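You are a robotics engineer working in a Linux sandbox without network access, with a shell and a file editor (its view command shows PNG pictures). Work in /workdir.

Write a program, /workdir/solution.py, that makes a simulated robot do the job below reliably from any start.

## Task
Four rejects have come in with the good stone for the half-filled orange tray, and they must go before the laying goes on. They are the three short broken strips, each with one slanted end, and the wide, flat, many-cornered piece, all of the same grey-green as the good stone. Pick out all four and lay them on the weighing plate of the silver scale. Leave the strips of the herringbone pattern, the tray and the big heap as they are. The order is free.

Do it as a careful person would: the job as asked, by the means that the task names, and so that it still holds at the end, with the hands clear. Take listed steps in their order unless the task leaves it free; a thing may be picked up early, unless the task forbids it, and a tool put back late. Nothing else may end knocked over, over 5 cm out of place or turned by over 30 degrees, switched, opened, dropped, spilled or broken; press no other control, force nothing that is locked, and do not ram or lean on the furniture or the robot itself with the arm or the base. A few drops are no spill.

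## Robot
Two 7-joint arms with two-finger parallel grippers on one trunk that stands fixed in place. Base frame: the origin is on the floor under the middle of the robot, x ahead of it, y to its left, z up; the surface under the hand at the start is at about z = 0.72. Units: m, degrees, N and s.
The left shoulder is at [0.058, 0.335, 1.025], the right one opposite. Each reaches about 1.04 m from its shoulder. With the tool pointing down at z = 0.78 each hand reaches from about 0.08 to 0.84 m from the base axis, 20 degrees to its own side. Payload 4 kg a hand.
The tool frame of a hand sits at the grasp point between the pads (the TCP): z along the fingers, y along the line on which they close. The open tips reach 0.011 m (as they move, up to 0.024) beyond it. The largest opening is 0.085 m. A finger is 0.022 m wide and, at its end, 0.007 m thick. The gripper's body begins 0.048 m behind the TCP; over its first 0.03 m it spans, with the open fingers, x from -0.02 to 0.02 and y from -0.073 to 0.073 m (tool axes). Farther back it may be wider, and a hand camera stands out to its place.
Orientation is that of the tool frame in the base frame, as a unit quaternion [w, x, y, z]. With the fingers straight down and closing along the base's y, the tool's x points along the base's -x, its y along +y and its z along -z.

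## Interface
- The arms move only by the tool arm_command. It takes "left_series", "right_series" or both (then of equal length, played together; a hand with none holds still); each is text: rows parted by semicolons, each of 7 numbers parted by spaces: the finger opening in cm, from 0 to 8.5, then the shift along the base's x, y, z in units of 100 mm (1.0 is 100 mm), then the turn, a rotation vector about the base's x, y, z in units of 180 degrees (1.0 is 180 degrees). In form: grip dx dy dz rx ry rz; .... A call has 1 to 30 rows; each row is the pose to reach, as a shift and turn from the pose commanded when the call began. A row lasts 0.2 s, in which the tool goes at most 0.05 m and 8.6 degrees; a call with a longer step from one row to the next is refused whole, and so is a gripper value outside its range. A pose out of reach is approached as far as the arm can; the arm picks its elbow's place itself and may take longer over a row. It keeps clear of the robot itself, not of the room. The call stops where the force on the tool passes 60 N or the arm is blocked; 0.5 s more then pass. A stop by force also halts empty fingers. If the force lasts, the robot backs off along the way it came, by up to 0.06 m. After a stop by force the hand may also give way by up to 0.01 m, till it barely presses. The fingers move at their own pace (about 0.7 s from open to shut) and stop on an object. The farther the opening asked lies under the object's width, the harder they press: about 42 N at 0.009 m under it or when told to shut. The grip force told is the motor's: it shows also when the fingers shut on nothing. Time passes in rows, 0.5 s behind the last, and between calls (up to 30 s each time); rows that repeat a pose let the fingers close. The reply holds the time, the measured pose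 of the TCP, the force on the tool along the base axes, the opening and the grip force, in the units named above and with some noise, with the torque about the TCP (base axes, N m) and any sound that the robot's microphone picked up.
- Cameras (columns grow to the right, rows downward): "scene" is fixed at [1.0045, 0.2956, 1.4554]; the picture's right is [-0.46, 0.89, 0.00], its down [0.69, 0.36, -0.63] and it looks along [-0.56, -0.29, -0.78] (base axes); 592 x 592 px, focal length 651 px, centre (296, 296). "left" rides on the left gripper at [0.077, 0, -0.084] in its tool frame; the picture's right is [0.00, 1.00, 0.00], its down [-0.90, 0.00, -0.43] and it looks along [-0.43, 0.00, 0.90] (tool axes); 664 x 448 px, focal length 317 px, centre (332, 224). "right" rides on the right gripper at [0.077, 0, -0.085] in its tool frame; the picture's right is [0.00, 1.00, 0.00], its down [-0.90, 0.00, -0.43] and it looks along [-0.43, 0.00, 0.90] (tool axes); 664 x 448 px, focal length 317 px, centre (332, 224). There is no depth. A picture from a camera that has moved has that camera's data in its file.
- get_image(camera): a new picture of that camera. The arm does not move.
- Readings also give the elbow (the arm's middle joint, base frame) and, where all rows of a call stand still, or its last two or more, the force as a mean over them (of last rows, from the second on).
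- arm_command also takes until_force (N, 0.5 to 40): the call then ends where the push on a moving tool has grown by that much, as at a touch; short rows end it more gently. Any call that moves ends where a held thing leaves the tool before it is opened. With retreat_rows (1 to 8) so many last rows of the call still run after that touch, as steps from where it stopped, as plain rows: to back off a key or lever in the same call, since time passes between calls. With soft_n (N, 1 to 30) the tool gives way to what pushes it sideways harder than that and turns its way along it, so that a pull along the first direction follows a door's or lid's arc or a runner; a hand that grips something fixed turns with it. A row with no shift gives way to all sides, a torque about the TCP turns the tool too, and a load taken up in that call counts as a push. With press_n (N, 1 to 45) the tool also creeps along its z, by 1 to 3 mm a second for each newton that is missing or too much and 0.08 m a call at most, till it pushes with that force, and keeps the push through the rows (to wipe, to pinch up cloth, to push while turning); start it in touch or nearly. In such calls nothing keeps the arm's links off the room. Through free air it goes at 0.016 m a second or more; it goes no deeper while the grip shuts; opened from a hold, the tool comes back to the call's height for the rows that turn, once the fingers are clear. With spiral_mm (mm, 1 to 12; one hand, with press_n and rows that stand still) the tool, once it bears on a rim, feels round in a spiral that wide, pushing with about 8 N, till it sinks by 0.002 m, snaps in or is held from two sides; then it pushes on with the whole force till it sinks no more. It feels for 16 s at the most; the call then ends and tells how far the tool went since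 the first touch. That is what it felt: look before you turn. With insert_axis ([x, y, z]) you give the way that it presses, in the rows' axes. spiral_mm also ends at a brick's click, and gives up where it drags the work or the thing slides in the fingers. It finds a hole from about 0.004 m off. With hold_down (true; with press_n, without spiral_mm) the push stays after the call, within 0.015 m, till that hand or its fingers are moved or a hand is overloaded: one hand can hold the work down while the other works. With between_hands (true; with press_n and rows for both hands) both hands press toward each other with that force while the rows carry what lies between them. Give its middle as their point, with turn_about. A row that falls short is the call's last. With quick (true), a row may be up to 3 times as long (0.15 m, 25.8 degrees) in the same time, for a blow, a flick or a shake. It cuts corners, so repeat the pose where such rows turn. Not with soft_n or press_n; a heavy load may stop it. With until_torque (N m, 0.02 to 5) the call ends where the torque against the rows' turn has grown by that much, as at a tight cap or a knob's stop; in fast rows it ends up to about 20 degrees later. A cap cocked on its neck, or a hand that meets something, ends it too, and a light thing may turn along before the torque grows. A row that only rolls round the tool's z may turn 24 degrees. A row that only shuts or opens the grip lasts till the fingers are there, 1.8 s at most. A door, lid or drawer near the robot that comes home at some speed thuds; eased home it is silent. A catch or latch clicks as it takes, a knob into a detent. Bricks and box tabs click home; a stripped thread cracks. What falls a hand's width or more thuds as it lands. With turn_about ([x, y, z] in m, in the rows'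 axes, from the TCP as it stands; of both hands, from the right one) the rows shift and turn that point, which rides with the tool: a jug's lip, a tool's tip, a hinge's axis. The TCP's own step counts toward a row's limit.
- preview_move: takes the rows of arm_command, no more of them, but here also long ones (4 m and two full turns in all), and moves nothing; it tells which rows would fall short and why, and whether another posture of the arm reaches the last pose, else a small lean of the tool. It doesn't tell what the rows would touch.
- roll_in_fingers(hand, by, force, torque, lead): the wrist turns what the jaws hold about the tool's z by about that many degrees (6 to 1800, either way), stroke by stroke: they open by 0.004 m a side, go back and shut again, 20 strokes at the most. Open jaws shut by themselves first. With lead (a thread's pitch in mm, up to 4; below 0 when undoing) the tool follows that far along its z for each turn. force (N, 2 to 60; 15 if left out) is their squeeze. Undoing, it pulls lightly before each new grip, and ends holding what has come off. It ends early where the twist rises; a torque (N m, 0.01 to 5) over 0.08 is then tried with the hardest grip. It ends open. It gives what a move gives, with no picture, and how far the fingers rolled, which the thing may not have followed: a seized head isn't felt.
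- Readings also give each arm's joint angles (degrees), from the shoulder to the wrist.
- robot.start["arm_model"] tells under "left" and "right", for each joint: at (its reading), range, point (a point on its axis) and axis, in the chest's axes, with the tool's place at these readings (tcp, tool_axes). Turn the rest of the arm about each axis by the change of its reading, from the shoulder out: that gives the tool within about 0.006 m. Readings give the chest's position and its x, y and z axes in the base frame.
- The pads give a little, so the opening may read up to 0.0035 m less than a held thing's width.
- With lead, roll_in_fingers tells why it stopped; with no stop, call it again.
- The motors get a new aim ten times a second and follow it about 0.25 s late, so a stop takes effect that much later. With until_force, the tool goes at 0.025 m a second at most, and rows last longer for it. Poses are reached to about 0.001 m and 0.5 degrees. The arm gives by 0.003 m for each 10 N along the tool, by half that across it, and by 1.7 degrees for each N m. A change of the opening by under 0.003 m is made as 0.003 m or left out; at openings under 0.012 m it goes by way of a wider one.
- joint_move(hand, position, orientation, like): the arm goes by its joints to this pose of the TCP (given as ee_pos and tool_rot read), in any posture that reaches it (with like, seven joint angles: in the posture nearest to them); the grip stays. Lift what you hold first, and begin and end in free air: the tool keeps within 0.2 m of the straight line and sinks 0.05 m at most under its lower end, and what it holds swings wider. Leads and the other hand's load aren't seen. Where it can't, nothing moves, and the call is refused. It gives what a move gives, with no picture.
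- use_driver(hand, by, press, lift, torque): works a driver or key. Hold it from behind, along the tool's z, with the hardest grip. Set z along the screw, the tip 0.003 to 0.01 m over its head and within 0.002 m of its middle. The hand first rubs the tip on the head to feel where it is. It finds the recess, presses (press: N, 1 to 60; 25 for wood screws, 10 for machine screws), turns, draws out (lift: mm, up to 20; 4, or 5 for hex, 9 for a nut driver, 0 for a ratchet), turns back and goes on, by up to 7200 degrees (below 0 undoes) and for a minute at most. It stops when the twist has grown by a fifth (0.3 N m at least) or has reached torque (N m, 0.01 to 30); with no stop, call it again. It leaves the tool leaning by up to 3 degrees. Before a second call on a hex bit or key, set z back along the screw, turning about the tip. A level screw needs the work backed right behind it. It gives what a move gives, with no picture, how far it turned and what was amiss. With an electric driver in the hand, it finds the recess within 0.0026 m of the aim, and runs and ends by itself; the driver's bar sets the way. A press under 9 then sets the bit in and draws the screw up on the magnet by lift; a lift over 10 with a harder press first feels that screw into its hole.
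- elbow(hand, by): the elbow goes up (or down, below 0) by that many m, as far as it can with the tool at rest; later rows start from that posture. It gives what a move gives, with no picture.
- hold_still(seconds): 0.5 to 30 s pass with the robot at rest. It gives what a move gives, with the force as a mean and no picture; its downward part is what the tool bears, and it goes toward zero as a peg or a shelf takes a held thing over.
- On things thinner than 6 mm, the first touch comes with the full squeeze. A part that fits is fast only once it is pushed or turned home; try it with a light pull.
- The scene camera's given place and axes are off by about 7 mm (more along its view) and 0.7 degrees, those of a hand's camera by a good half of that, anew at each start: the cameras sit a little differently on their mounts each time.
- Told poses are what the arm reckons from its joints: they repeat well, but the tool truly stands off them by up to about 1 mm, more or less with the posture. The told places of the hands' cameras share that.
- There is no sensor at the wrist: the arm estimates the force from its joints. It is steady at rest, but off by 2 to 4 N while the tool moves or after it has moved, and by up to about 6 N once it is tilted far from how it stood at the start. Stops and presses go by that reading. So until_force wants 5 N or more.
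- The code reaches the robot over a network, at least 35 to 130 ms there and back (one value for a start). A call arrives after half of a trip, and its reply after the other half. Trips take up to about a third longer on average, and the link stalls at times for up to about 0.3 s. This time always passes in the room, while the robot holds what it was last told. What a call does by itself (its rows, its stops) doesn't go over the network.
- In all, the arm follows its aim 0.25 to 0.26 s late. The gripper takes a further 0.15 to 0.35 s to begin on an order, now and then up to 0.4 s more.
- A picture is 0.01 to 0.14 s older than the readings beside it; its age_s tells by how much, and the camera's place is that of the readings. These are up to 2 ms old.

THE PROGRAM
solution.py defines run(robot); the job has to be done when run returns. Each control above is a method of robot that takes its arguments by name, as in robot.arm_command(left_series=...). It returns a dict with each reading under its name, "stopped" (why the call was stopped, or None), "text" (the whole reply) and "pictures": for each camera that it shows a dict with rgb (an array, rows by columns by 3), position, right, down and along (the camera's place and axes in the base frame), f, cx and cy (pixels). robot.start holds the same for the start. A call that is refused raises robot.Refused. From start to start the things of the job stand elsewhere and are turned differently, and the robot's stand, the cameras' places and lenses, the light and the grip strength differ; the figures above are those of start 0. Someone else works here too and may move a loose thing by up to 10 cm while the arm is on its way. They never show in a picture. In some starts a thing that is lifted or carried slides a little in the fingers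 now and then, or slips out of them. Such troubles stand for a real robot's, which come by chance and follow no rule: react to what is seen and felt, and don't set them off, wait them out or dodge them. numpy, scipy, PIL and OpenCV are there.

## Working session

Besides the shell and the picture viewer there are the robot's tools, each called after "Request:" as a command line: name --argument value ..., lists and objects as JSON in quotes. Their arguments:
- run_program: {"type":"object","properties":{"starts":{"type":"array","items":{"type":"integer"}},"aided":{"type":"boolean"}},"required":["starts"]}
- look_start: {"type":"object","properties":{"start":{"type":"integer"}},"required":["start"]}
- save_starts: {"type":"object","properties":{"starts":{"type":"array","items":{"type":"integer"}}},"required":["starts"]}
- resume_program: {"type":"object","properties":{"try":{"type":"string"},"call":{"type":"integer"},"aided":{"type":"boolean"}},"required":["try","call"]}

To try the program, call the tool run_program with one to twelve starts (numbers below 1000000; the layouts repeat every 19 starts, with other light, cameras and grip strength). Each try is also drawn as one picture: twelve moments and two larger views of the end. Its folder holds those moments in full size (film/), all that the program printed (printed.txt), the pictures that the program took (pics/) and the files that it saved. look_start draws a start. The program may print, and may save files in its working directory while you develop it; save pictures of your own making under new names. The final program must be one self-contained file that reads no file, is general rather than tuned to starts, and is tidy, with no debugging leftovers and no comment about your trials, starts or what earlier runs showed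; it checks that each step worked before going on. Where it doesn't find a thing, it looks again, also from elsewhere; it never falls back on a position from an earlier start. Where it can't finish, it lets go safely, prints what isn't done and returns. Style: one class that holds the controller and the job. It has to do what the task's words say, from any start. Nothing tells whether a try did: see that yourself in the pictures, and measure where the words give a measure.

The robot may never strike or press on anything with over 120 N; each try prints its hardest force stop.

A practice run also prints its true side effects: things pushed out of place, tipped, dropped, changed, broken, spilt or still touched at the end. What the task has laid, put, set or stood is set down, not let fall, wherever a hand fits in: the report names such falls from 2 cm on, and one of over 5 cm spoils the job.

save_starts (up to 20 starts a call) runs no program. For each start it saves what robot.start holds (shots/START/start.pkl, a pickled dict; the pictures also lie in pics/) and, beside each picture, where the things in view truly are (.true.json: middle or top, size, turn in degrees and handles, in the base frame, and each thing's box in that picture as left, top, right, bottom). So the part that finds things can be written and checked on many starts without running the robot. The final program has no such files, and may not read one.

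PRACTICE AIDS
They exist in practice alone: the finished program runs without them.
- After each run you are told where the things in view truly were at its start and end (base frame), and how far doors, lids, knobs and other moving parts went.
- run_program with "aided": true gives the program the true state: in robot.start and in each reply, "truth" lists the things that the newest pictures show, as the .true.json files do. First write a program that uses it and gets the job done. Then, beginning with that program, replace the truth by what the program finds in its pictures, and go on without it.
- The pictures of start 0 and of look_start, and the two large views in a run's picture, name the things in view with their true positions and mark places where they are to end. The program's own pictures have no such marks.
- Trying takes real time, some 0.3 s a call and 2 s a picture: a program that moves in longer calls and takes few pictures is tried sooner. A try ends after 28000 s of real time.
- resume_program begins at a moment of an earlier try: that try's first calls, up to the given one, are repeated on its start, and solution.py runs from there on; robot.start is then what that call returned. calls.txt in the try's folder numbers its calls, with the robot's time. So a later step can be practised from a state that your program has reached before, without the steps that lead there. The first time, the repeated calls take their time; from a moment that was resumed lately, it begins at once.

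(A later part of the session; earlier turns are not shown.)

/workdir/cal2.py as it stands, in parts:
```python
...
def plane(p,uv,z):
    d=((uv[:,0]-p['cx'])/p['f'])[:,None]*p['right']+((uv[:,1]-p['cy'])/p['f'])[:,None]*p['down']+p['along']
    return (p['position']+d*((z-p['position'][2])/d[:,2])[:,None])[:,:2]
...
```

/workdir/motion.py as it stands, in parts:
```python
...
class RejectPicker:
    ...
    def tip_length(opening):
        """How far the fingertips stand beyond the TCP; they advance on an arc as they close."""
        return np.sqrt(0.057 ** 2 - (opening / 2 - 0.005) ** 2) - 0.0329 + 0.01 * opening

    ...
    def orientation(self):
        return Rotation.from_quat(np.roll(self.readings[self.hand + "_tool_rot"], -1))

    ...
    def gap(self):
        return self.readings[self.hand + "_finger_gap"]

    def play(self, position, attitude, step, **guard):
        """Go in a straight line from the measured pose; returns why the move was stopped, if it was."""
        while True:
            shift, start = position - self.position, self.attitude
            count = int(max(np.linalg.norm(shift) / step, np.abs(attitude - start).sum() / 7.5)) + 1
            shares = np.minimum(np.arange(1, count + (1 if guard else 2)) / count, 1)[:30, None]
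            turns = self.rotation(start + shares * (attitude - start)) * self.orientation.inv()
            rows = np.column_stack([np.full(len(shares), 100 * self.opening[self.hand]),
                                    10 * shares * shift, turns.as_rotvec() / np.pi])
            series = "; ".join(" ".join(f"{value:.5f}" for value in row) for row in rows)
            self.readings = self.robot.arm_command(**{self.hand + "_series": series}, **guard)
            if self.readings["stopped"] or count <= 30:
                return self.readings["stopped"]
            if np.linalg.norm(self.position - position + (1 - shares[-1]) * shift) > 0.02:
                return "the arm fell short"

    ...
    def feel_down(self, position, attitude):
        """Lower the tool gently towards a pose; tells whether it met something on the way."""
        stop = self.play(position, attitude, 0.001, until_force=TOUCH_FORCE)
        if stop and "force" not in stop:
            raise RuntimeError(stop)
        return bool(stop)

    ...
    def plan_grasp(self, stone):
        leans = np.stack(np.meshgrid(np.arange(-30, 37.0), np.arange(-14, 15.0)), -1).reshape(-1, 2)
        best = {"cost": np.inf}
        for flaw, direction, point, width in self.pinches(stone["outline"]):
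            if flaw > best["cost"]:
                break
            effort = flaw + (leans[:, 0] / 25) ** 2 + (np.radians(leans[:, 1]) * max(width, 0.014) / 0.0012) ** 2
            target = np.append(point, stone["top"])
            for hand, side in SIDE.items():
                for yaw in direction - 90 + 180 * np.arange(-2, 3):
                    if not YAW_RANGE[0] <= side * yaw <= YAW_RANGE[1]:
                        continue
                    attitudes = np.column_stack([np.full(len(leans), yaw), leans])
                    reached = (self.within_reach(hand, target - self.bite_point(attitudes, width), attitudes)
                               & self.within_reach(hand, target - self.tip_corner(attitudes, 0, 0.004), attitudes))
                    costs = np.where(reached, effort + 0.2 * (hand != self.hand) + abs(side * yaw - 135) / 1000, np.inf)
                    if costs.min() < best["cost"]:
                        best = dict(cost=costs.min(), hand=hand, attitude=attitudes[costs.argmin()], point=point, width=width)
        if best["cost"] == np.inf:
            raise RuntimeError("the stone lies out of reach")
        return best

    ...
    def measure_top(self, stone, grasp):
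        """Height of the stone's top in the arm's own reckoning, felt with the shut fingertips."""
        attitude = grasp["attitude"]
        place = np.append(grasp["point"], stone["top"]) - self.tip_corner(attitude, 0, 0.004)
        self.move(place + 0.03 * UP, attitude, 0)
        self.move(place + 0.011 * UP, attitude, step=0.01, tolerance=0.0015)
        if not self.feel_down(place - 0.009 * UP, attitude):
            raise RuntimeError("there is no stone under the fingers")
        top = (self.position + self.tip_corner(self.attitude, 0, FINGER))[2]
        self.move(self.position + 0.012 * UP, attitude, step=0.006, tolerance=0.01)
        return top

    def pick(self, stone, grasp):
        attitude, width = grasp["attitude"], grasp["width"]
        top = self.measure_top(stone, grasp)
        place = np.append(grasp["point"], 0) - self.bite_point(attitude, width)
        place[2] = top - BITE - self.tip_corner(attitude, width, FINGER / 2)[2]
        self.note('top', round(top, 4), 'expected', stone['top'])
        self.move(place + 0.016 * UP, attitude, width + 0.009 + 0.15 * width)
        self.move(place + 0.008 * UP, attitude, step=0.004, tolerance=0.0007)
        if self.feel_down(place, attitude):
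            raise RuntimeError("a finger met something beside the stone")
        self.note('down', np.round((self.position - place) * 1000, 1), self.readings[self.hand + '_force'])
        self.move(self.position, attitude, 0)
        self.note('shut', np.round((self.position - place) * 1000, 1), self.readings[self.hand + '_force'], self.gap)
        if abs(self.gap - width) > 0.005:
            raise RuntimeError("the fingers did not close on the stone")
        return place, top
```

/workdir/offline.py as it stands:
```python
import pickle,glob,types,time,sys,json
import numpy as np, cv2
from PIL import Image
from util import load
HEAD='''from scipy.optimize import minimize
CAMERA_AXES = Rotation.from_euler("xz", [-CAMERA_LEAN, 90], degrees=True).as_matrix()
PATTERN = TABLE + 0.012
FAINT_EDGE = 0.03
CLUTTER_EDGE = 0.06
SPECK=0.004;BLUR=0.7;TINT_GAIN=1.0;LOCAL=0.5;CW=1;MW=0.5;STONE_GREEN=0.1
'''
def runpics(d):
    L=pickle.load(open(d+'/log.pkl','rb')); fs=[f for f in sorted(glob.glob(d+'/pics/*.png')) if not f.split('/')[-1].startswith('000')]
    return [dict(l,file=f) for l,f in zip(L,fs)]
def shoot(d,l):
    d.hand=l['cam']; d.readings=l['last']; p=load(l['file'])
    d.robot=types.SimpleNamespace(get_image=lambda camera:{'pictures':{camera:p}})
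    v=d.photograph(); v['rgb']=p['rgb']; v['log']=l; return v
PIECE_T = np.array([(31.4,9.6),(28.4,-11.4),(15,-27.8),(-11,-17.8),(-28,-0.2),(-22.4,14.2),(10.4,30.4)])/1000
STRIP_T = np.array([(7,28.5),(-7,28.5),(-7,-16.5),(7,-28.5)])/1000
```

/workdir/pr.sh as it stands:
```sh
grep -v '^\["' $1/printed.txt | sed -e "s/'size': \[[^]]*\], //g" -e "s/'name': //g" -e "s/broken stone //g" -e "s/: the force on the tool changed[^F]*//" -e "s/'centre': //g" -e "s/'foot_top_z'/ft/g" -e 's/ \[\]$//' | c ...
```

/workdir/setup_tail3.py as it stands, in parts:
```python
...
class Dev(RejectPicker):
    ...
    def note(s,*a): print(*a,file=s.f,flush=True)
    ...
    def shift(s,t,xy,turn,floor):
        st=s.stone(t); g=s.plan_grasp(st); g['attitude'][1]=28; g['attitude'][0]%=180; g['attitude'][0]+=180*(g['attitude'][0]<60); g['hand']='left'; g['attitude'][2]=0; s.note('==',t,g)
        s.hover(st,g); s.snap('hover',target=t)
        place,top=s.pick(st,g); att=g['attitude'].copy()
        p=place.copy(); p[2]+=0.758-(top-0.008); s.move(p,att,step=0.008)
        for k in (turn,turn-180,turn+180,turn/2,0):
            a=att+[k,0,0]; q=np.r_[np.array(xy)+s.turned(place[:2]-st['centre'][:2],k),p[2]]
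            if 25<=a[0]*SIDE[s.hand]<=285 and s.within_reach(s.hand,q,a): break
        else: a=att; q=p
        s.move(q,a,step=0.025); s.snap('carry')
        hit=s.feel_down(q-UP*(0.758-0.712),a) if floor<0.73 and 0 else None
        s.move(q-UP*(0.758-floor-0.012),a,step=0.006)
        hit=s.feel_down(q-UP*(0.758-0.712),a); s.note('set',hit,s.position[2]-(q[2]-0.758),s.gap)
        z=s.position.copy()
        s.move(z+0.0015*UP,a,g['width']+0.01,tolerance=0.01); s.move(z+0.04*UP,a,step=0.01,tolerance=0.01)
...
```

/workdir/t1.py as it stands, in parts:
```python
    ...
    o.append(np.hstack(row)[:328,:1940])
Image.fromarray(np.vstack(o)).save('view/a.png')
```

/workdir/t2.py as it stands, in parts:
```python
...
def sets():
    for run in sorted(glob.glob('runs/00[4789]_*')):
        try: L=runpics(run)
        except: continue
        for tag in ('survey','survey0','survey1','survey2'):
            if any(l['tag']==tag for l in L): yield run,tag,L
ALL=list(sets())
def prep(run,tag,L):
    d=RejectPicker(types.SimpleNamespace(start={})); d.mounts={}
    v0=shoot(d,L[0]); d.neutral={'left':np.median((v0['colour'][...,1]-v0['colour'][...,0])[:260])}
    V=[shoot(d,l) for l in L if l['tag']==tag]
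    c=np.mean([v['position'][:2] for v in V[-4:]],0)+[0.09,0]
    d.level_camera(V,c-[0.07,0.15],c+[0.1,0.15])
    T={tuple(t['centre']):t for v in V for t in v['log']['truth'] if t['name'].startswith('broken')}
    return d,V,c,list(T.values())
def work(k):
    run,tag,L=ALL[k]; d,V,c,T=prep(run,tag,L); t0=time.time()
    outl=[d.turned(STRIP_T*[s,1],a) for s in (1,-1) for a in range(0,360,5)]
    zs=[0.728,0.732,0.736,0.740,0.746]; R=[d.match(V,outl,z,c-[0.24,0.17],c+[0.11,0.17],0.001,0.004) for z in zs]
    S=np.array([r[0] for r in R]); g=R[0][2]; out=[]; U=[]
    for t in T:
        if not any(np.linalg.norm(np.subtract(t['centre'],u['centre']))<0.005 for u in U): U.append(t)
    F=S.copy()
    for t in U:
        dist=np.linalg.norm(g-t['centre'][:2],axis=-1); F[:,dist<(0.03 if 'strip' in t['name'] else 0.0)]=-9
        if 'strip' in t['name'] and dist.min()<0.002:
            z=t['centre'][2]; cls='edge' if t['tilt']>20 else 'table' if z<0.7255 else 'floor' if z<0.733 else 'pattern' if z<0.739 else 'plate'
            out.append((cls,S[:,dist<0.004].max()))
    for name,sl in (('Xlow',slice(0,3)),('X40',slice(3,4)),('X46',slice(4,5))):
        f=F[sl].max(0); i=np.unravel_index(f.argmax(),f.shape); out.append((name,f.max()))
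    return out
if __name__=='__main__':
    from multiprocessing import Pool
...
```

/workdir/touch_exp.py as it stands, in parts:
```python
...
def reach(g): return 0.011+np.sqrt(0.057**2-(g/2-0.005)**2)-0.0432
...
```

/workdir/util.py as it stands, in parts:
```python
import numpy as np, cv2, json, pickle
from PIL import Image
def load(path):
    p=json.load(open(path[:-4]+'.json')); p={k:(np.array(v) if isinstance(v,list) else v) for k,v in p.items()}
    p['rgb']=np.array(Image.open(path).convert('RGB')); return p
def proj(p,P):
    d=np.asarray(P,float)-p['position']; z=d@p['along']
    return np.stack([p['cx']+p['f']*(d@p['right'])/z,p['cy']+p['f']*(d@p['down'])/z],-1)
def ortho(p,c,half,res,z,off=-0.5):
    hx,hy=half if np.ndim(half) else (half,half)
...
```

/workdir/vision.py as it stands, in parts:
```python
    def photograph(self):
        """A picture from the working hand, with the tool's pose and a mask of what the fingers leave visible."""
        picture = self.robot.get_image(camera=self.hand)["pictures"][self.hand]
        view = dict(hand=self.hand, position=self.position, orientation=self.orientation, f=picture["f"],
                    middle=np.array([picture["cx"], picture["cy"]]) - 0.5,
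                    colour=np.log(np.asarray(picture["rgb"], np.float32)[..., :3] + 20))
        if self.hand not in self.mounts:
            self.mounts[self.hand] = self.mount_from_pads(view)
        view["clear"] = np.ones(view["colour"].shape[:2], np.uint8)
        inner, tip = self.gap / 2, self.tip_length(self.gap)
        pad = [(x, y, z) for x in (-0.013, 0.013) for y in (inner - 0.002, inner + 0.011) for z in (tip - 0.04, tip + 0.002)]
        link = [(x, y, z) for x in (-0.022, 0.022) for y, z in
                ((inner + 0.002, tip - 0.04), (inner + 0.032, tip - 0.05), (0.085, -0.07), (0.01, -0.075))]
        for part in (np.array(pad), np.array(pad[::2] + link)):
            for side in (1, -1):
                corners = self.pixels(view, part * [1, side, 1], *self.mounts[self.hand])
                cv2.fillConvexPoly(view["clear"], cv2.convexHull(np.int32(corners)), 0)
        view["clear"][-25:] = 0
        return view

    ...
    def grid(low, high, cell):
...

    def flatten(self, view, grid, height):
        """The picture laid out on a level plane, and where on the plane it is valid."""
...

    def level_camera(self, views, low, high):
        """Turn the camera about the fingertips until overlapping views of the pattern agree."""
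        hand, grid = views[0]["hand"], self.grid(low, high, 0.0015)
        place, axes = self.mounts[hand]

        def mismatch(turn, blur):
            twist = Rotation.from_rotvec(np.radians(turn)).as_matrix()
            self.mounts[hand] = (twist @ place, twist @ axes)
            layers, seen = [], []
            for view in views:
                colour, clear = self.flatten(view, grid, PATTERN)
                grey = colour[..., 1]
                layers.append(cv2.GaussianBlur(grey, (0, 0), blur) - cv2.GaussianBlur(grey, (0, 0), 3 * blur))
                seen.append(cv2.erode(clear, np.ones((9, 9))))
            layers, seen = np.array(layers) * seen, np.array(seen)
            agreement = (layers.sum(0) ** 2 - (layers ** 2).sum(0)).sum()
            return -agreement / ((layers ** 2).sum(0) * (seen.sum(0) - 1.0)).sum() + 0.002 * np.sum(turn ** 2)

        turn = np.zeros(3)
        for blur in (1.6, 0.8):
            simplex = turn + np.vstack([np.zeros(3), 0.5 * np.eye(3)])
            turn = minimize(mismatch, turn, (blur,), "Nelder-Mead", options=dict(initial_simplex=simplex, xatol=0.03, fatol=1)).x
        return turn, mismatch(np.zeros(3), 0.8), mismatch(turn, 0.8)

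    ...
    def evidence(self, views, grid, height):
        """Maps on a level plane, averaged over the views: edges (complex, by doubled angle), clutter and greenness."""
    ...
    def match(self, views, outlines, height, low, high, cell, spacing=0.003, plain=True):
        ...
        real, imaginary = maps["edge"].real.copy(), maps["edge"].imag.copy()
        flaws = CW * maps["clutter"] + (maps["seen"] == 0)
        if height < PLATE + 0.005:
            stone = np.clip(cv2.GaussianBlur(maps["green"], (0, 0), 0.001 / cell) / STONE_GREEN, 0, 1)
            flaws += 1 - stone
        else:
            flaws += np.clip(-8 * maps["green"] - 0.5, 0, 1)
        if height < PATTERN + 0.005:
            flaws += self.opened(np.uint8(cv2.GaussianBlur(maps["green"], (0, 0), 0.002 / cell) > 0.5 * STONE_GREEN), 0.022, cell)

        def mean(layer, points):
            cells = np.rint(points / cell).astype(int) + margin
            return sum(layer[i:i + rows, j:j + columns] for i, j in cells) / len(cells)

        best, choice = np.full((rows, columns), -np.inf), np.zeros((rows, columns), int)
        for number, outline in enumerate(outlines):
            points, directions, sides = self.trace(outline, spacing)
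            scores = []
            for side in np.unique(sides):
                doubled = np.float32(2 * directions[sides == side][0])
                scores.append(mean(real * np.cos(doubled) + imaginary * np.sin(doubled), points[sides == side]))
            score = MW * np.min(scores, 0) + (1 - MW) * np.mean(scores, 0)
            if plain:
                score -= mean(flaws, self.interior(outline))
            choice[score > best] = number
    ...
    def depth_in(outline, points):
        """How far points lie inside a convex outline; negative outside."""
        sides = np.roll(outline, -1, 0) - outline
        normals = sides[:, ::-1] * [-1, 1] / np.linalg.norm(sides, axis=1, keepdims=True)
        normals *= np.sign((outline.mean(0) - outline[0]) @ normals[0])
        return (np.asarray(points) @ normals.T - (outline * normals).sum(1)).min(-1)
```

```bash
cd /workdir && cat > t3.py <<'E'
import sys; sys.argv=['','1','FAINT_EDGE=0.015']
exec(open('t2.py').read().split("if __name__")[0])
o=[]
for run,tag,L in ALL:
    if not run.startswith('runs/007') or tag=='survey0': continue
    d,V,c,T=prep(run,tag,L); U=[]
    for t in T:
        if 'strip' in t['name'] and t['centre'][2]<0.7275 and not any(np.linalg.norm(np.subtract(t['centre'],u['centre']))<0.005 for u in U):
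            U.append(t); p=np.array(t['centre'][:2]); g=d.grid(p-0.04,p+0.04,0.0005); z=t['foot_top_z'][1]; m=d.evidence(V,g,z)
            row=[]
            for v in V[:4]:
                col,cl=d.flatten(v,g,z); row.append(np.uint8(np.clip(np.exp(col)-20,0,255)*(0.3+0.7*cl[...,None])))
            hsv=np.dstack([(np.angle(m['edge'])/2/np.pi%1*179),np.full(g.shape[:2],200),np.clip(np.abs(m['edge'])*255,0,255)]).astype(np.uint8)
            row+=[cv2.cvtColor(hsv,cv2.COLOR_HSV2RGB),cv2.applyColorMap(np.clip(128+m['green']*640,0,255).astype(np.uint8),cv2.COLORMAP_JET)[...,::-1]]
            o.append(np.hstack([r[:160,:160][::-1,::-1] for r in row])); print(run,tag,t['centre'],t['yaw'],t['tilt'],round(float(m['green'][70:90,70:90].mean()),3))
o+=[o[0]*0]*(len(o)%2)
Image.fromarray(np.vstack([np.hstack(o[i:i+2]) for i in range(0,len(o),2)])).save('view/a.png')
E
python3 t3.py
```

```text
runs/007_start10 survey1 [0.525, 0.004, 0.727] -171.0 90 0.097
runs/007_start10 survey1 [np.float64(0.7884824936127103), np.float64(-0.06733120203361763), 0] -90.0 3 -0.044
runs/007_start10 survey1 [np.float64(0.8397554279399543), np.float64(-0.0005558407248677467), 0] -90.0 0 0.195
runs/007_start10 survey2 [0.525, 0.004, 0.727] -171.0 90 0.1
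runs/007_start13 survey1 [0.654, 0.136, 0.724] -42.0 0 0.169
runs/007_start13 survey1 [0.54, 0.003, 0.727] -172.0 90 0.032
runs/007_start13 survey1 [np.float64(0.8003726141025429), np.float64(-0.06771520651385603), 0] -42.0 0 0.169
runs/007_start13 survey1 [np.float64(0.8380569370252419), np.float64(0.0029806428024949285), 0] -90.0 0 0.19
runs/007_start13 survey2 [0.654, 0.135, 0.724] -42.0 0 0.168
runs/007_start13 survey2 [0.54, 0.003, 0.727] -172.0 90 0.039
runs/007_start3 survey1 [0.58, 0.136, 0.724] -41.0 0 0.15
runs/007_start3 survey1 [np.float64(0.628569967109369), np.float64(-0.018843903476316495), 0] -90.0 3 0.025
runs/007_start3 survey1 [np.float64(0.8442916517397451), np.float64(0.0440946271380695), 0] -90.0 0 0.16
runs/007_start3 survey1 [np.float64(0.7961881530947461), np.float64(0.16379289371960293), 0] -41.0 0 0.168
runs/007_start3 survey2 [0.58, 0.137, 0.724] -41.0 0 0.151
runs/007_start5 survey1 [0.652, -0.068, 0.724] -116.0 0 0.14
runs/007_start5 survey1 [np.float64(0.7131174895854001), np.float64(-0.03385711477655806), 0] -90.0 0 -0.16
runs/007_start5 survey1 [np.float64(0.6608182773556565), np.float64(0.14994794539274847), 0] 171.0 0 0.005
runs/007_start5 survey2 [0.652, -0.068, 0.724] -116.0 0 0.14
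runs/007_start5 survey2 [0.661, 0.148, 0.724] 131.0 0 0.169
```

View /workdir/view/a.png

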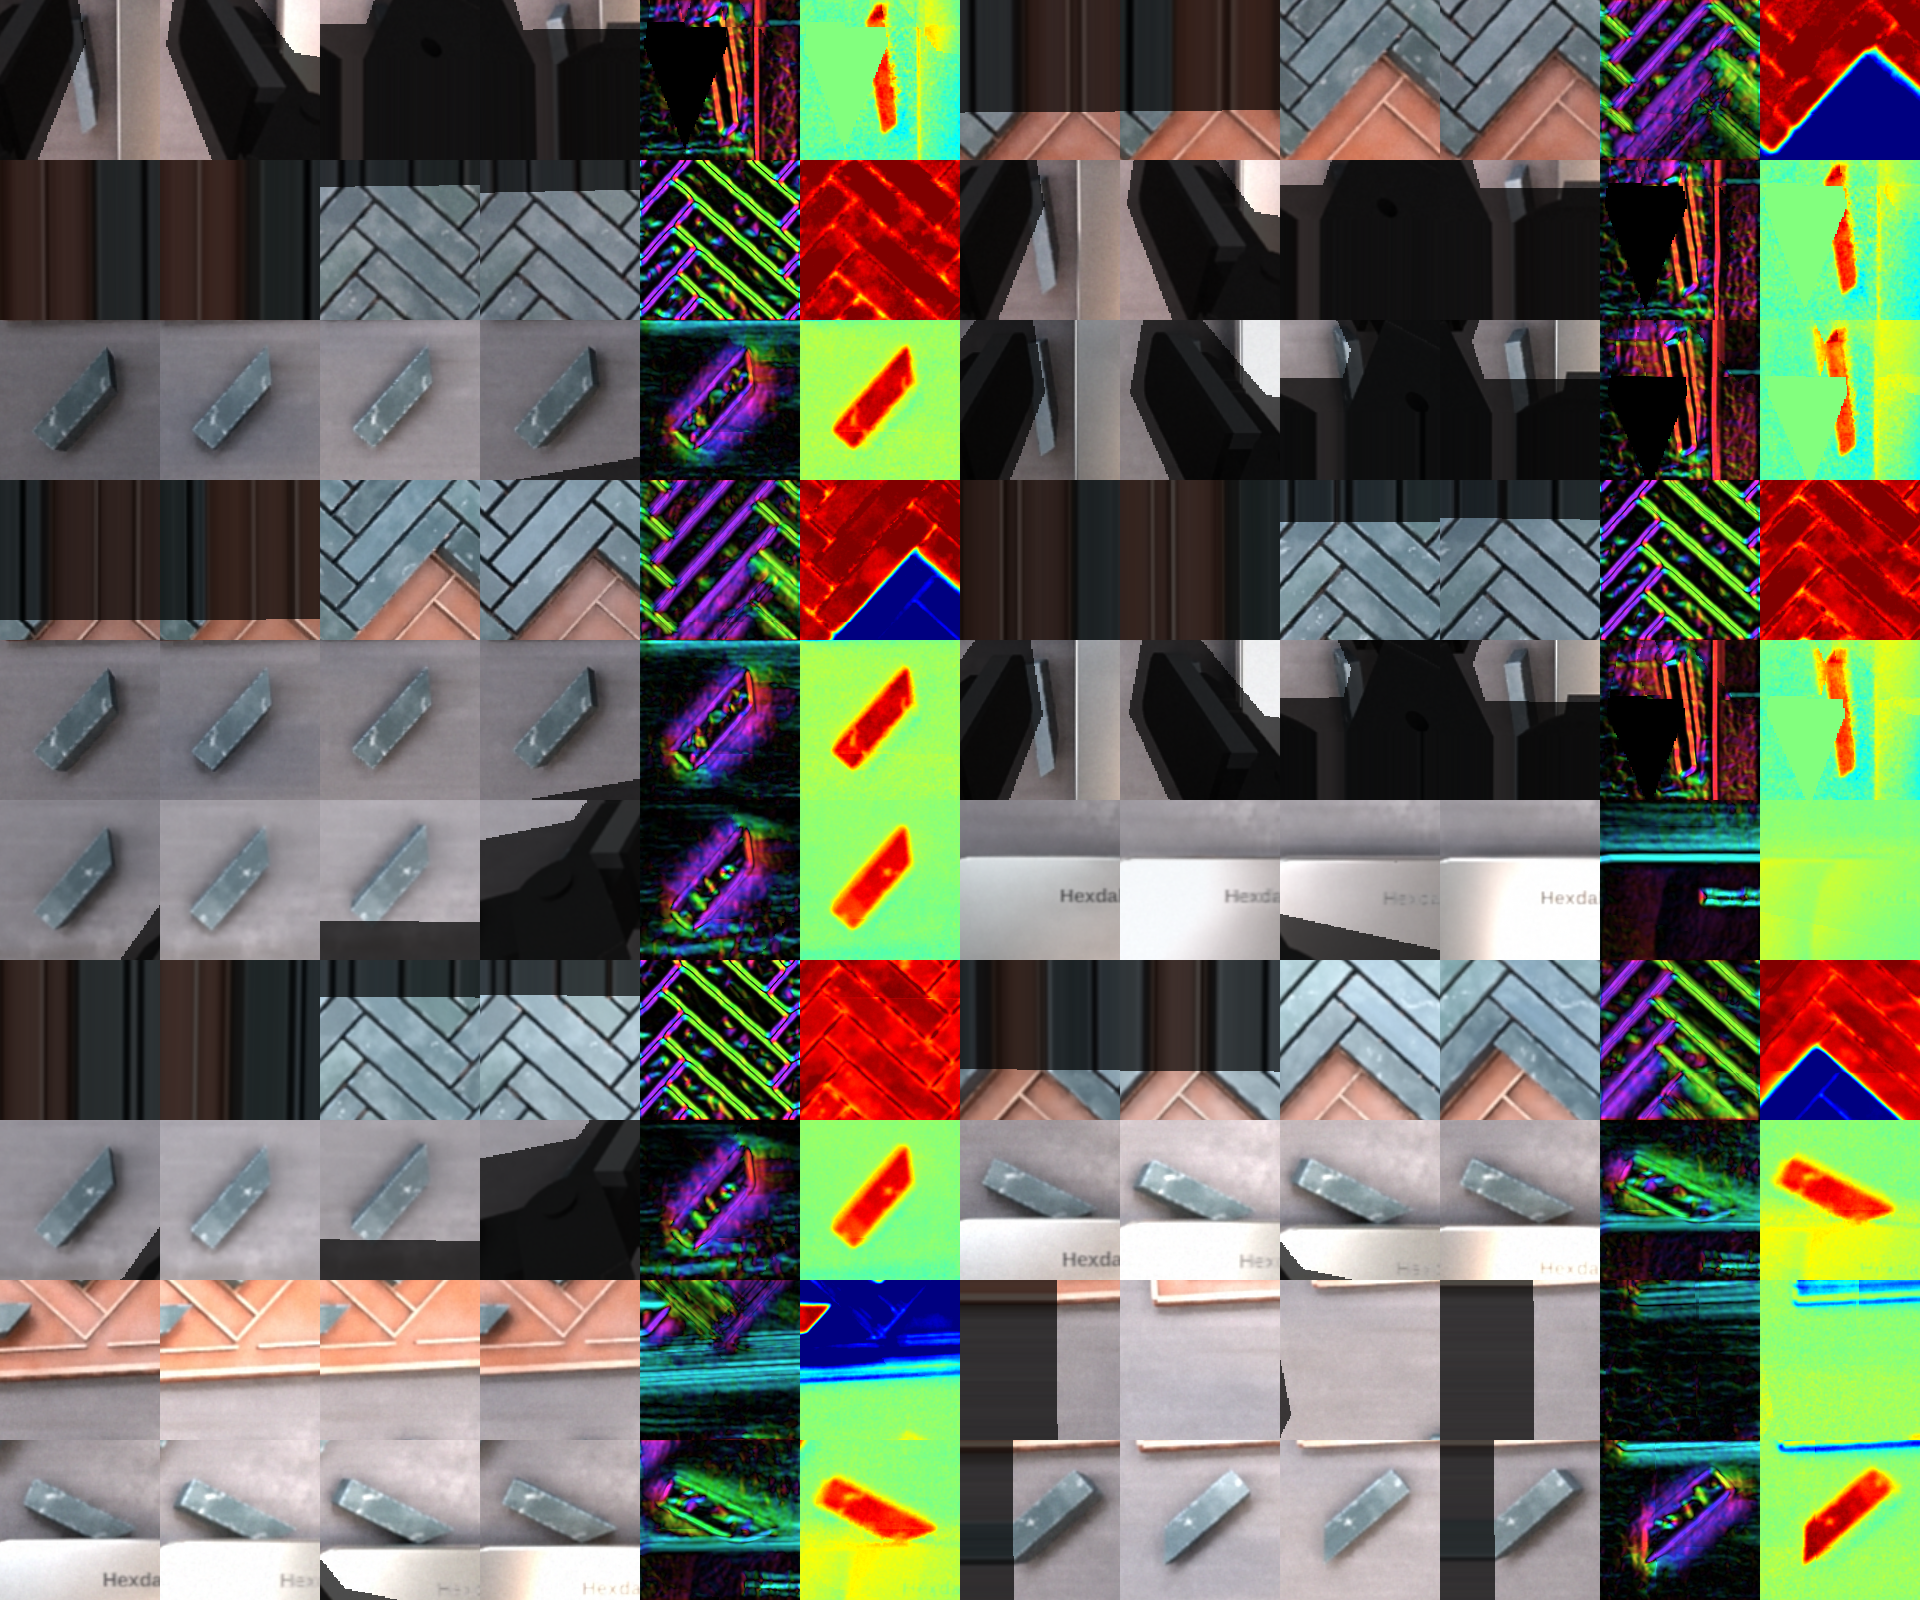

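```bash
cd /workdir && sed -i "s/if t\['name'\].startswith('broken')}/if t['name'].startswith('broken') and t['centre'][2]>0}/" t2.py && sed -i 's/> 0.5 \* STONE_GREEN), 0.022, cell)/> 0.7 * STONE_GREEN), 0.026, cell)/' vision.py && sed -i 's/STONE_GREEN=0.1/STONE_GREEN=0.12/; s/FAINT_EDGE = 0.03/FAINT_EDGE = 0.015/' offline.py && python3 - <<'E'
s=open('/workdir/t2.py').read()
s=s.replace("out.append((name,f.max()))","out.append((name,f.max()))\n        if f.max()>0.31 and 'V' in sys.argv[1]: print(run,tag,name,round(f.max(),2),np.round(g[i],3),[(t['name'][-5:],t['centre']) for t in U if np.linalg.norm(g[i]-t['centre'][:2])<0.06])")
open('/workdir/t2.py','w').write(s)
E
export OMP_NUM_THREADS=1; python3 t2.py 2V; python3 t2.py 2 CW=0.5;  python3 t2.py 2 CW=1.5; python3 t2.py 2 MW=0.8;  python3 t2.py 2 LOCAL=0.8; python3 t2.py 2 CLUTTER_EDGE=0.1; python3 t2.py 2 FAINT_EDGE=0.05 CW=1.5
```

```text
runs/007_start5 survey1 X46 0.32 [0.87  0.152] []
runs/008_start14 survey1 X40 0.32 [ 0.87  -0.118] []
runs/008_start8 survey1 X40 0.37 [ 0.896 -0.115] []
runs/008_start8 survey1 X46 0.32 [ 0.894 -0.113] []
runs/009_start15 survey1 X40 0.32 [ 0.895 -0.114] []
runs/009_start15 survey1 X46 0.31 [ 0.893 -0.112] []
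runs/007_start5 survey2 X40 0.31 [ 0.873 -0.115] []
runs/008_start14 survey2 X40 0.34 [ 0.894 -0.116] []
runs/008_start14 survey2 X46 0.33 [ 0.87  -0.116] []
runs/008_start8 survey2 X40 0.41 [ 0.896 -0.115] []
runs/008_start8 survey2 X46 0.31 [ 0.894 -0.114] []
[]
   X40 23 [0.41 0.37 0.34 0.32 0.32 0.31 0.29 0.29 0.29] med 0.26
   X46 23 [0.33 0.32 0.32 0.31 0.31 0.3  0.3  0.3  0.3 ] med 0.28
   Xlow 23 [ 0.01 -0.01 -0.03 -0.03 -0.03 -0.05 -0.05 -0.05 -0.06] med -0.08
   edge 1 [0.43] med 0.43
   floor 34 [0.66 0.7  0.71 0.72 0.72 0.72 0.73 0.74 0.74] med 0.78
   pattern 18 [0.37 0.37 0.4  0.43 0.43 0.44 0.47 0.48 0.49] med 0.49
   plate 1 [0.44] med 0.44
   table 7 [0.48 0.5  0.58 0.6  0.64 0.66 0.67] med 0.60
['CW=0.5']
   X40 23 [0.42 0.39 0.38 0.37 0.36 0.36 0.35 0.35 0.35] med 0.33
   X46 23 [0.36 0.35 0.34 0.34 0.34 0.33 0.33 0.33 0.33] med 0.31
   Xlow 23 [ 0.03  0.   -0.01 -0.01 -0.02 -0.02 -0.03 -0.03 -0.03] med -0.06
   edge 1 [0.48] med 0.48
   floor 34 [0.69 0.73 0.75 0.75 0.75 0.76 0.77 0.78 0.79] med 0.81
   pattern 18 [0.4  0.4  0.44 0.47 0.47 0.48 0.5  0.5  0.5 ] med 0.51
   plate 1 [0.49] med 0.49
   table 7 [0.54 0.56 0.62 0.65 0.67 0.7  0.72] med 0.65
['CW=1.5']
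   X40 23 [0.39 0.35 0.3  0.29 0.28 0.27 0.26 0.26 0.25] med 0.23
   X46 23 [0.31 0.3  0.3  0.3  0.29 0.29 0.28 0.28 0.28] med 0.25
   Xlow 23 [-0.01 -0.03 -0.04 -0.05 -0.05 -0.07 -0.07 -0.07 -0.08] med -0.10
   edge 1 [0.38] med 0.38
   floor 34 [0.64 0.67 0.68 0.68 0.69 0.69 0.69 0.7  0.71] med 0.75
   pattern 18 [0.34 0.35 0.37 0.39 0.39 0.4  0.43 0.46 0.46] med 0.47
   plate 1 [0.39] med 0.39
   table 7 [0.42 0.45 0.54 0.56 0.6  0.62 0.62] med 0.56
['MW=0.8']
   X40 23 [0.26 0.25 0.23 0.22 0.22 0.22 0.22 0.21 0.2 ] med 0.19
   X46 23 [0.28 0.28 0.22 0.22 0.21 0.21 0.2  0.2  0.19] med 0.18
   Xlow 23 [-0.14 -0.18 -0.19 -0.19 -0.19 -0.19 -0.2  -0.2  -0.21] med -0.22
   edge 1 [0.38] med 0.38
   floor 34 [0.61 0.63 0.64 0.66 0.67 0.68 0.68 0.69 0.69] med 0.73
   pattern 18 [0.28 0.31 0.33 0.34 0.35 0.36 0.37 0.4  0.4 ] med 0.40
   plate 1 [0.42] med 0.42
   table 7 [0.45 0.46 0.56 0.57 0.62 0.63 0.66] med 0.57
['LOCAL=0.8']
   X40 23 [0.47 0.41 0.38 0.36 0.36 0.35 0.34 0.34 0.34] med 0.32
   X46 23 [0.38 0.38 0.38 0.37 0.36 0.36 0.35 0.34 0.34] med 0.31
   Xlow 23 [0.07 0.05 0.04 0.03 0.03 0.02 0.01 0.01 0.01] med -0.01
   edge 1 [0.43] med 0.43
   floor 34 [0.73 0.78 0.79 0.82 0.83 0.84 0.84 0.84 0.85] med 0.91
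   pattern 18 [0.41 0.43 0.47 0.49 0.5  0.5  0.54 0.57 0.57] med 0.58
   plate 1 [0.5] med 0.50
   table 7 [0.54 0.57 0.62 0.67 0.68 0.72 0.76] med 0.67
['CLUTTER_EDGE=0.1']
   X40 23 [0.43 0.39 0.37 0.36 0.35 0.33 0.33 0.33 0.32] med 0.32
   X46 23 [0.37 0.35 0.34 0.34 0.34 0.34 0.34 0.34 0.34] med 0.30
   Xlow 23 [ 0.03  0.01 -0.   -0.01 -0.01 -0.01 -0.03 -0.03 -0.03] med -0.05
   edge 1 [0.48] med 0.48
   floor 34 [0.69 0.74 0.75 0.75 0.75 0.76 0.78 0.79 0.79] med 0.82
   pattern 18 [0.41 0.41 0.45 0.47 0.48 0.48 0.5  0.51 0.51] med 0.52
   plate 1 [0.5] med 0.50
   table 7 [0.55 0.57 0.63 0.65 0.68 0.71 0.72] med 0.65
['FAINT_EDGE=0.05', 'CW=1.5']
   X40 23 [0.32 0.27 0.22 0.21 0.2  0.2  0.2  0.2  0.2 ] med 0.16
   X46 23 [0.3  0.28 0.28 0.26 0.25 0.23 0.22 0.2  0.19] med 0.16
   Xlow 23 [-0.16 -0.17 -0.18 -0.19 -0.19 -0.19 -0.19 -0.2  -0.21] med -0.22
   edge 1 [0.2] med 0.20
   floor 34 [0.47 0.48 0.49 0.5  0.51 0.52 0.53 0.53 0.54] med 0.59
   pattern 18 [0.27 0.28 0.29 0.3  0.31 0.31 0.31 0.33 0.33] med 0.33
   plate 1 [0.22] med 0.22
   table 7 [0.21 0.22 0.24 0.26 0.26 0.29 0.3 ] med 0.26
```

```bash
cd /workdir && cat > main.py <<'E'
"""Picks the four stone rejects out of the orange tray and lays them on the plate of the scale.

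The hand cameras find the stones by their outlines, laid out on level planes; the fingertips feel
for every height. Lengths are in metres and angles in degrees, in the base frame. An attitude of
the tool is (yaw, lean along the pads, lean across them), counted from straight down.
"""
import cv2
import numpy as np
from scipy.optimize import minimize
from scipy.spatial.transform import Rotation

# The robot.
SIDE = {"left": 1, "right": -1}
SHOULDER = np.array([0.058, 0.335, 1.025])
WRIST_BACK = 0.3095
WRIST_REACH = 0.731
YAW_RANGE = (25, 285)
REST_PLACE = np.array([0.45, 0.35, 0.98])
REST_JOINTS = [-30, 19, -36, 100, 12, 64, 80]
UP = np.array([0.0, 0.0, 1.0])
DOWN = Rotation.from_quat([0, 1, 0, 0])
CAMERA_PLACE = np.array([0.077, 0, -0.0845])
CAMERA_LEAN = 25.5
CAMERA_AXES = Rotation.from_euler("xz", [-CAMERA_LEAN, 90], degrees=True).as_matrix()
WIDE_OPEN = 0.085
PAD_HALF = 0.011
FINGER = 0.007
TOUCH_FORCE = 6

# The things. The scale's own x runs from its display to its far end.
WORKSPACE = np.array([[0.34, -0.5], [0.93, 0.5]])
TABLE = 0.72
PATTERN = TABLE + 0.012
PLATE = TABLE + 0.018
THICKNESS = 0.008
TOP_LEVELS = TABLE + np.array([0.008, 0.012, 0.016, 0.02, 0.026, 0.032])
SQUARE = np.array([[1, 1], [-1, 1], [-1, -1], [1, -1]])
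STRIP = np.array([[0.0165, 0.007], [-0.0285, 0.007], [-0.0285, -0.007], [0.0285, -0.007]])
STRIP_ON_EDGE = [SQUARE * [0.0225, 0.004], SQUARE * [0.0285, 0.004]]
WANTED = {"piece": 1, "strip": 3}
SCALE = SQUARE * [0.11, 0.085]
PAN = SQUARE * [0.07, 0.073] + [0.018, 0]
TARE_BUTTON = np.array([-0.086, -0.055])
SLOTS = {"piece": [(0.018, 0.034)], "strip": [(-0.014, -0.035), (0.018, -0.035), (0.05, -0.035)]}

# Seeing and handling. Tints are log(green / red), counted from the table's.
STONE_TINT = 0.12
ORANGE_TINT = -0.12
FAINT_EDGE = 0.015
STRONG_EDGE = 0.06
MATCH_NEEDED = 0.2
MATCH_NEEDED_ON_PATTERN = 0.28
BITE = 0.005
CARRY_LEVEL = PLATE + 0.02
ATTEMPTS = 16


class RejectPicker:
    def __init__(self, robot):
        self.robot = robot
        self.readings = robot.start
        self.hand = "left"
        self.opening = dict.fromkeys(SIDE, WIDE_OPEN)
        self.mounts = {}
        self.table_tint = {}
        self.shapes = {"strip": [STRIP, STRIP * [1, -1], *STRIP_ON_EDGE]}
        self.scale = None
        self.tray = None
        self.on_scale = []
        self.waiting = []
        self.lost_near = None
        self.failed_grasps = []

    # Plane geometry

    @staticmethod
    def turned(points, angle):
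        cos, sin = np.cos(np.radians(angle)), np.sin(np.radians(angle))
        return np.asarray(points) @ np.array([[cos, sin], [-sin, cos]])

    @staticmethod
    def centroid(outline):
        moments = cv2.moments(np.float32(outline * 1000))
        return np.array([moments["m10"], moments["m01"]]) / moments["m00"] / 1000

    @staticmethod
    def box_round(points, margin):
        points = np.reshape(points, (-1, 2))
        return np.array([points.min(0) - margin, points.max(0) + margin])

    @staticmethod
    def grid(box, cell):
        return np.stack(np.meshgrid(*(np.arange(low, high, cell) for low, high in box.T), indexing="ij"), -1)

    @staticmethod
    def depth_in(outline, points):
        """How far points lie inside a convex outline; negative outside."""
        sides = np.roll(outline, -1, 0) - outline
        normals = sides[:, ::-1] * [-1, 1] / np.linalg.norm(sides, axis=1, keepdims=True)
        normals *= np.sign((outline.mean(0) - outline[0]) @ normals[0])
        return (np.asarray(points) @ normals.T - (outline * normals).sum(1)).min(-1)

    @staticmethod
    def sides(outline, spacing):
        """For each side of an outline, evenly spaced points along it."""
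        for start, end in zip(outline, np.roll(outline, -1, 0)):
            count = max(1, round(np.linalg.norm(end - start) / spacing))
            yield start + np.outer(np.arange(count) + 0.5, end - start) / count

    def face(self, outline, spacing, inset=0.0):
        """Points spread over the inside of a convex outline."""
        points = self.grid(self.box_round(outline, 0), spacing).reshape(-1, 2)
        return points[self.depth_in(outline, points) > inset]

    def from_scale(self, points):
        centre, angle = self.scale
        return centre + self.turned(points, angle)

    # The hands' geometry

    @staticmethod
    def rotation(attitude):
        return Rotation.from_euler("ZXY", np.asarray(attitude, float)[..., [0, 2, 1]], degrees=True) * DOWN

    @staticmethod
    def tip_length(opening):
        """How far the fingertips stand beyond the TCP; they advance on an arc as they close."""
        return np.sqrt(0.057 ** 2 - (opening / 2 - 0.005) ** 2) - 0.0329 + 0.01 * opening

    @staticmethod
    def clearance(width):
        """How much wider than a stone the fingers open to come down round it."""
        return 0.009 + 0.15 * width

    def tip_corner(self, attitude, opening, outward):
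        """From the TCP to the lowest corner of the fingertips, taken so far outward of the pads."""
        _, along, across = np.sign(attitude).T
        local = [-PAD_HALF * along, -(opening / 2 + outward) * across, np.full_like(along, self.tip_length(opening))]
        return self.rotation(attitude).apply(np.transpose(local))

    def bite_point(self, attitude, width):
        """From the TCP to midway between the patches where the pads meet a flat stone."""
        along = -0.008 * np.clip(attitude[..., 1] / 15, -1, 1)
        local = [along, np.zeros_like(along), np.full_like(along, self.tip_length(width) - BITE / 2)]
        return self.rotation(attitude).apply(np.transpose(local))

    def within_reach(self, hand, position, attitude):
        wrist = position - self.rotation(attitude).apply([0, 0, WRIST_BACK])
        yaw = SIDE[hand] * attitude[..., 0]
        return ((np.linalg.norm(wrist - SHOULDER * [1, SIDE[hand], 1], axis=-1) < WRIST_REACH)
                & (yaw >= YAW_RANGE[0]) & (yaw <= YAW_RANGE[1]))

    # Moving the working hand

    @property
    def position(self):
        return np.array(self.readings[self.hand + "_ee_pos"])

    @property
    def orientation(self):
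        return Rotation.from_quat(np.roll(self.readings[self.hand + "_tool_rot"], -1))

    @property
    def attitude(self):
        yaw, across, along = (self.orientation * DOWN.inv()).as_euler("ZXY", degrees=True)
        side = SIDE[self.hand]
        return np.array([side * ((side * yaw + 25) % 360 - 25), along, across])

    @property
    def gap(self):
        return self.readings[self.hand + "_finger_gap"]

    @property
    def holding(self):
        return self.opening[self.hand] == 0 and self.gap > 0.004

    def play(self, position, attitude, step, **guard):
        """Go straight from the measured pose to another; returns why the move was stopped, if it was."""
        while True:
            shift, start = position - self.position, self.attitude
            count = int(max(np.linalg.norm(shift) / step, np.abs(attitude - start).sum() / 7.5)) + 1
            shares = np.minimum(np.arange(1, count + 2) / count, 1)[:30, None]
            turns = self.rotation(start + shares * (attitude - start)) * self.orientation.inv()
            rows = np.column_stack([np.full(len(shares), 100 * self.opening[self.hand]),
                                    10 * shares * shift, turns.as_rotvec() / np.pi])
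            series = "; ".join(" ".join(f"{value:.5f}" for value in row) for row in rows)
            self.readings = self.robot.arm_command(**{self.hand + "_series": series}, **guard)
            if self.readings["stopped"] or count <= 30:
                return self.readings["stopped"]
            if np.linalg.norm(position - self.position) > np.linalg.norm(shift) - step:
                return "the arm makes no headway"

    def move(self, position, attitude, opening=None, step=0.04, tolerance=0.004):
        """Move through free air and check that the tool got there."""
        if opening is not None:
            self.opening[self.hand] = min(opening, WIDE_OPEN)
        for _ in range(3):
            stop = self.play(position, attitude, step)
            if stop:
                raise RuntimeError(stop)
            miss = np.linalg.norm(self.position - position)
            if miss < tolerance:
                break
        if miss > max(tolerance, 0.002) or np.abs(self.attitude - attitude).max() > 2.5:
            raise RuntimeError("the arm does not get to its pose")

    def rise(self, height):
        self.play(self.position + height * UP, self.attitude, 0.01)

    def feel_down(self, position, attitude):
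        """Lower the tool gently towards a pose; tells whether it met something on the way."""
        stop = self.play(position, attitude, 0.001, until_force=TOUCH_FORCE)
        if stop and "force" not in stop:
            raise RuntimeError(stop)
        return bool(stop)

    def rest(self):
        """Take the hand out of the way, in a posture from which its wrist can turn through all yaws."""
        side = SIDE[self.hand]
        place, attitude = REST_PLACE * [1, side, 1], np.array([90.0 * side, 0, 0])
        if self.position[2] < 0.9:
            self.rise(0.9 - self.position[2])
        try:
            quaternion = np.roll(self.rotation(attitude).as_quat(), 1).tolist()
            self.readings = self.robot.joint_move(
                hand=self.hand, position=place.tolist(), orientation=quaternion, like=REST_JOINTS)
        except self.robot.Refused:
            self.play(place, attitude, 0.04)

    def use(self, hand):
        if hand != self.hand:
            self.rest()
            self.hand = hand

    # Pictures

    def look_down(self, x, y, z):
        """A picture straight down from this place, or from the nearest one behind it that is in reach."""
        attitude = np.array([180.0 * SIDE[self.hand], CAMERA_LEAN, 0])
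        position = np.array([max(x, WORKSPACE[0, 0]), y, z]) - self.rotation(attitude).apply(CAMERA_PLACE)
        while position[0] > WORKSPACE[0, 0] and not self.within_reach(self.hand, position, attitude):
            position[0] -= 0.01
        self.move(position, attitude, None if self.holding else WIDE_OPEN)
        return self.photograph()

    def photograph(self):
        """The working hand's picture in log colours, with the tool's pose and the part that the fingers leave clear."""
        picture = self.robot.get_image(camera=self.hand)["pictures"][self.hand]
        view = dict(hand=self.hand, position=self.position, orientation=self.orientation.as_matrix(),
                    f=picture["f"], middle=np.array([picture["cx"], picture["cy"]]) - 0.5,
                    colour=np.log(np.asarray(picture["rgb"], np.float32)[..., :3] + 20))
        if self.hand not in self.mounts:
            self.mounts[self.hand] = self.mount_from_pads(view), CAMERA_AXES
            self.table_tint[self.hand] = np.median(view["colour"][..., 1] - view["colour"][..., 0])
        inner, tip = self.gap / 2, self.tip_length(self.gap)
        pad = [(x, y, z) for x in (-0.013, 0.013) for y in (inner - 0.002, inner + 0.011) for z in (tip - 0.04, tip + 0.002)]
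        links = [(x, y, z) for x in (-0.022, 0.022) for y, z in
                 ((inner + 0.002, tip - 0.04), (inner + 0.032, tip - 0.05), (0.085, -0.07), (0.01, -0.075))]
        view["clear"] = np.ones(view["colour"].shape[:2], np.uint8)
        view["clear"][-25:] = 0
        for part in (pad, pad[::2] + links):
            for side in (1, -1):
                corners = self.pixels(view, np.multiply(part, [1, side, 1]), *self.mounts[self.hand])
                cv2.fillConvexPoly(view["clear"], cv2.convexHull(np.int32(corners)), 0)
        return view

    @staticmethod
    def pixels(view, points, place, axes):
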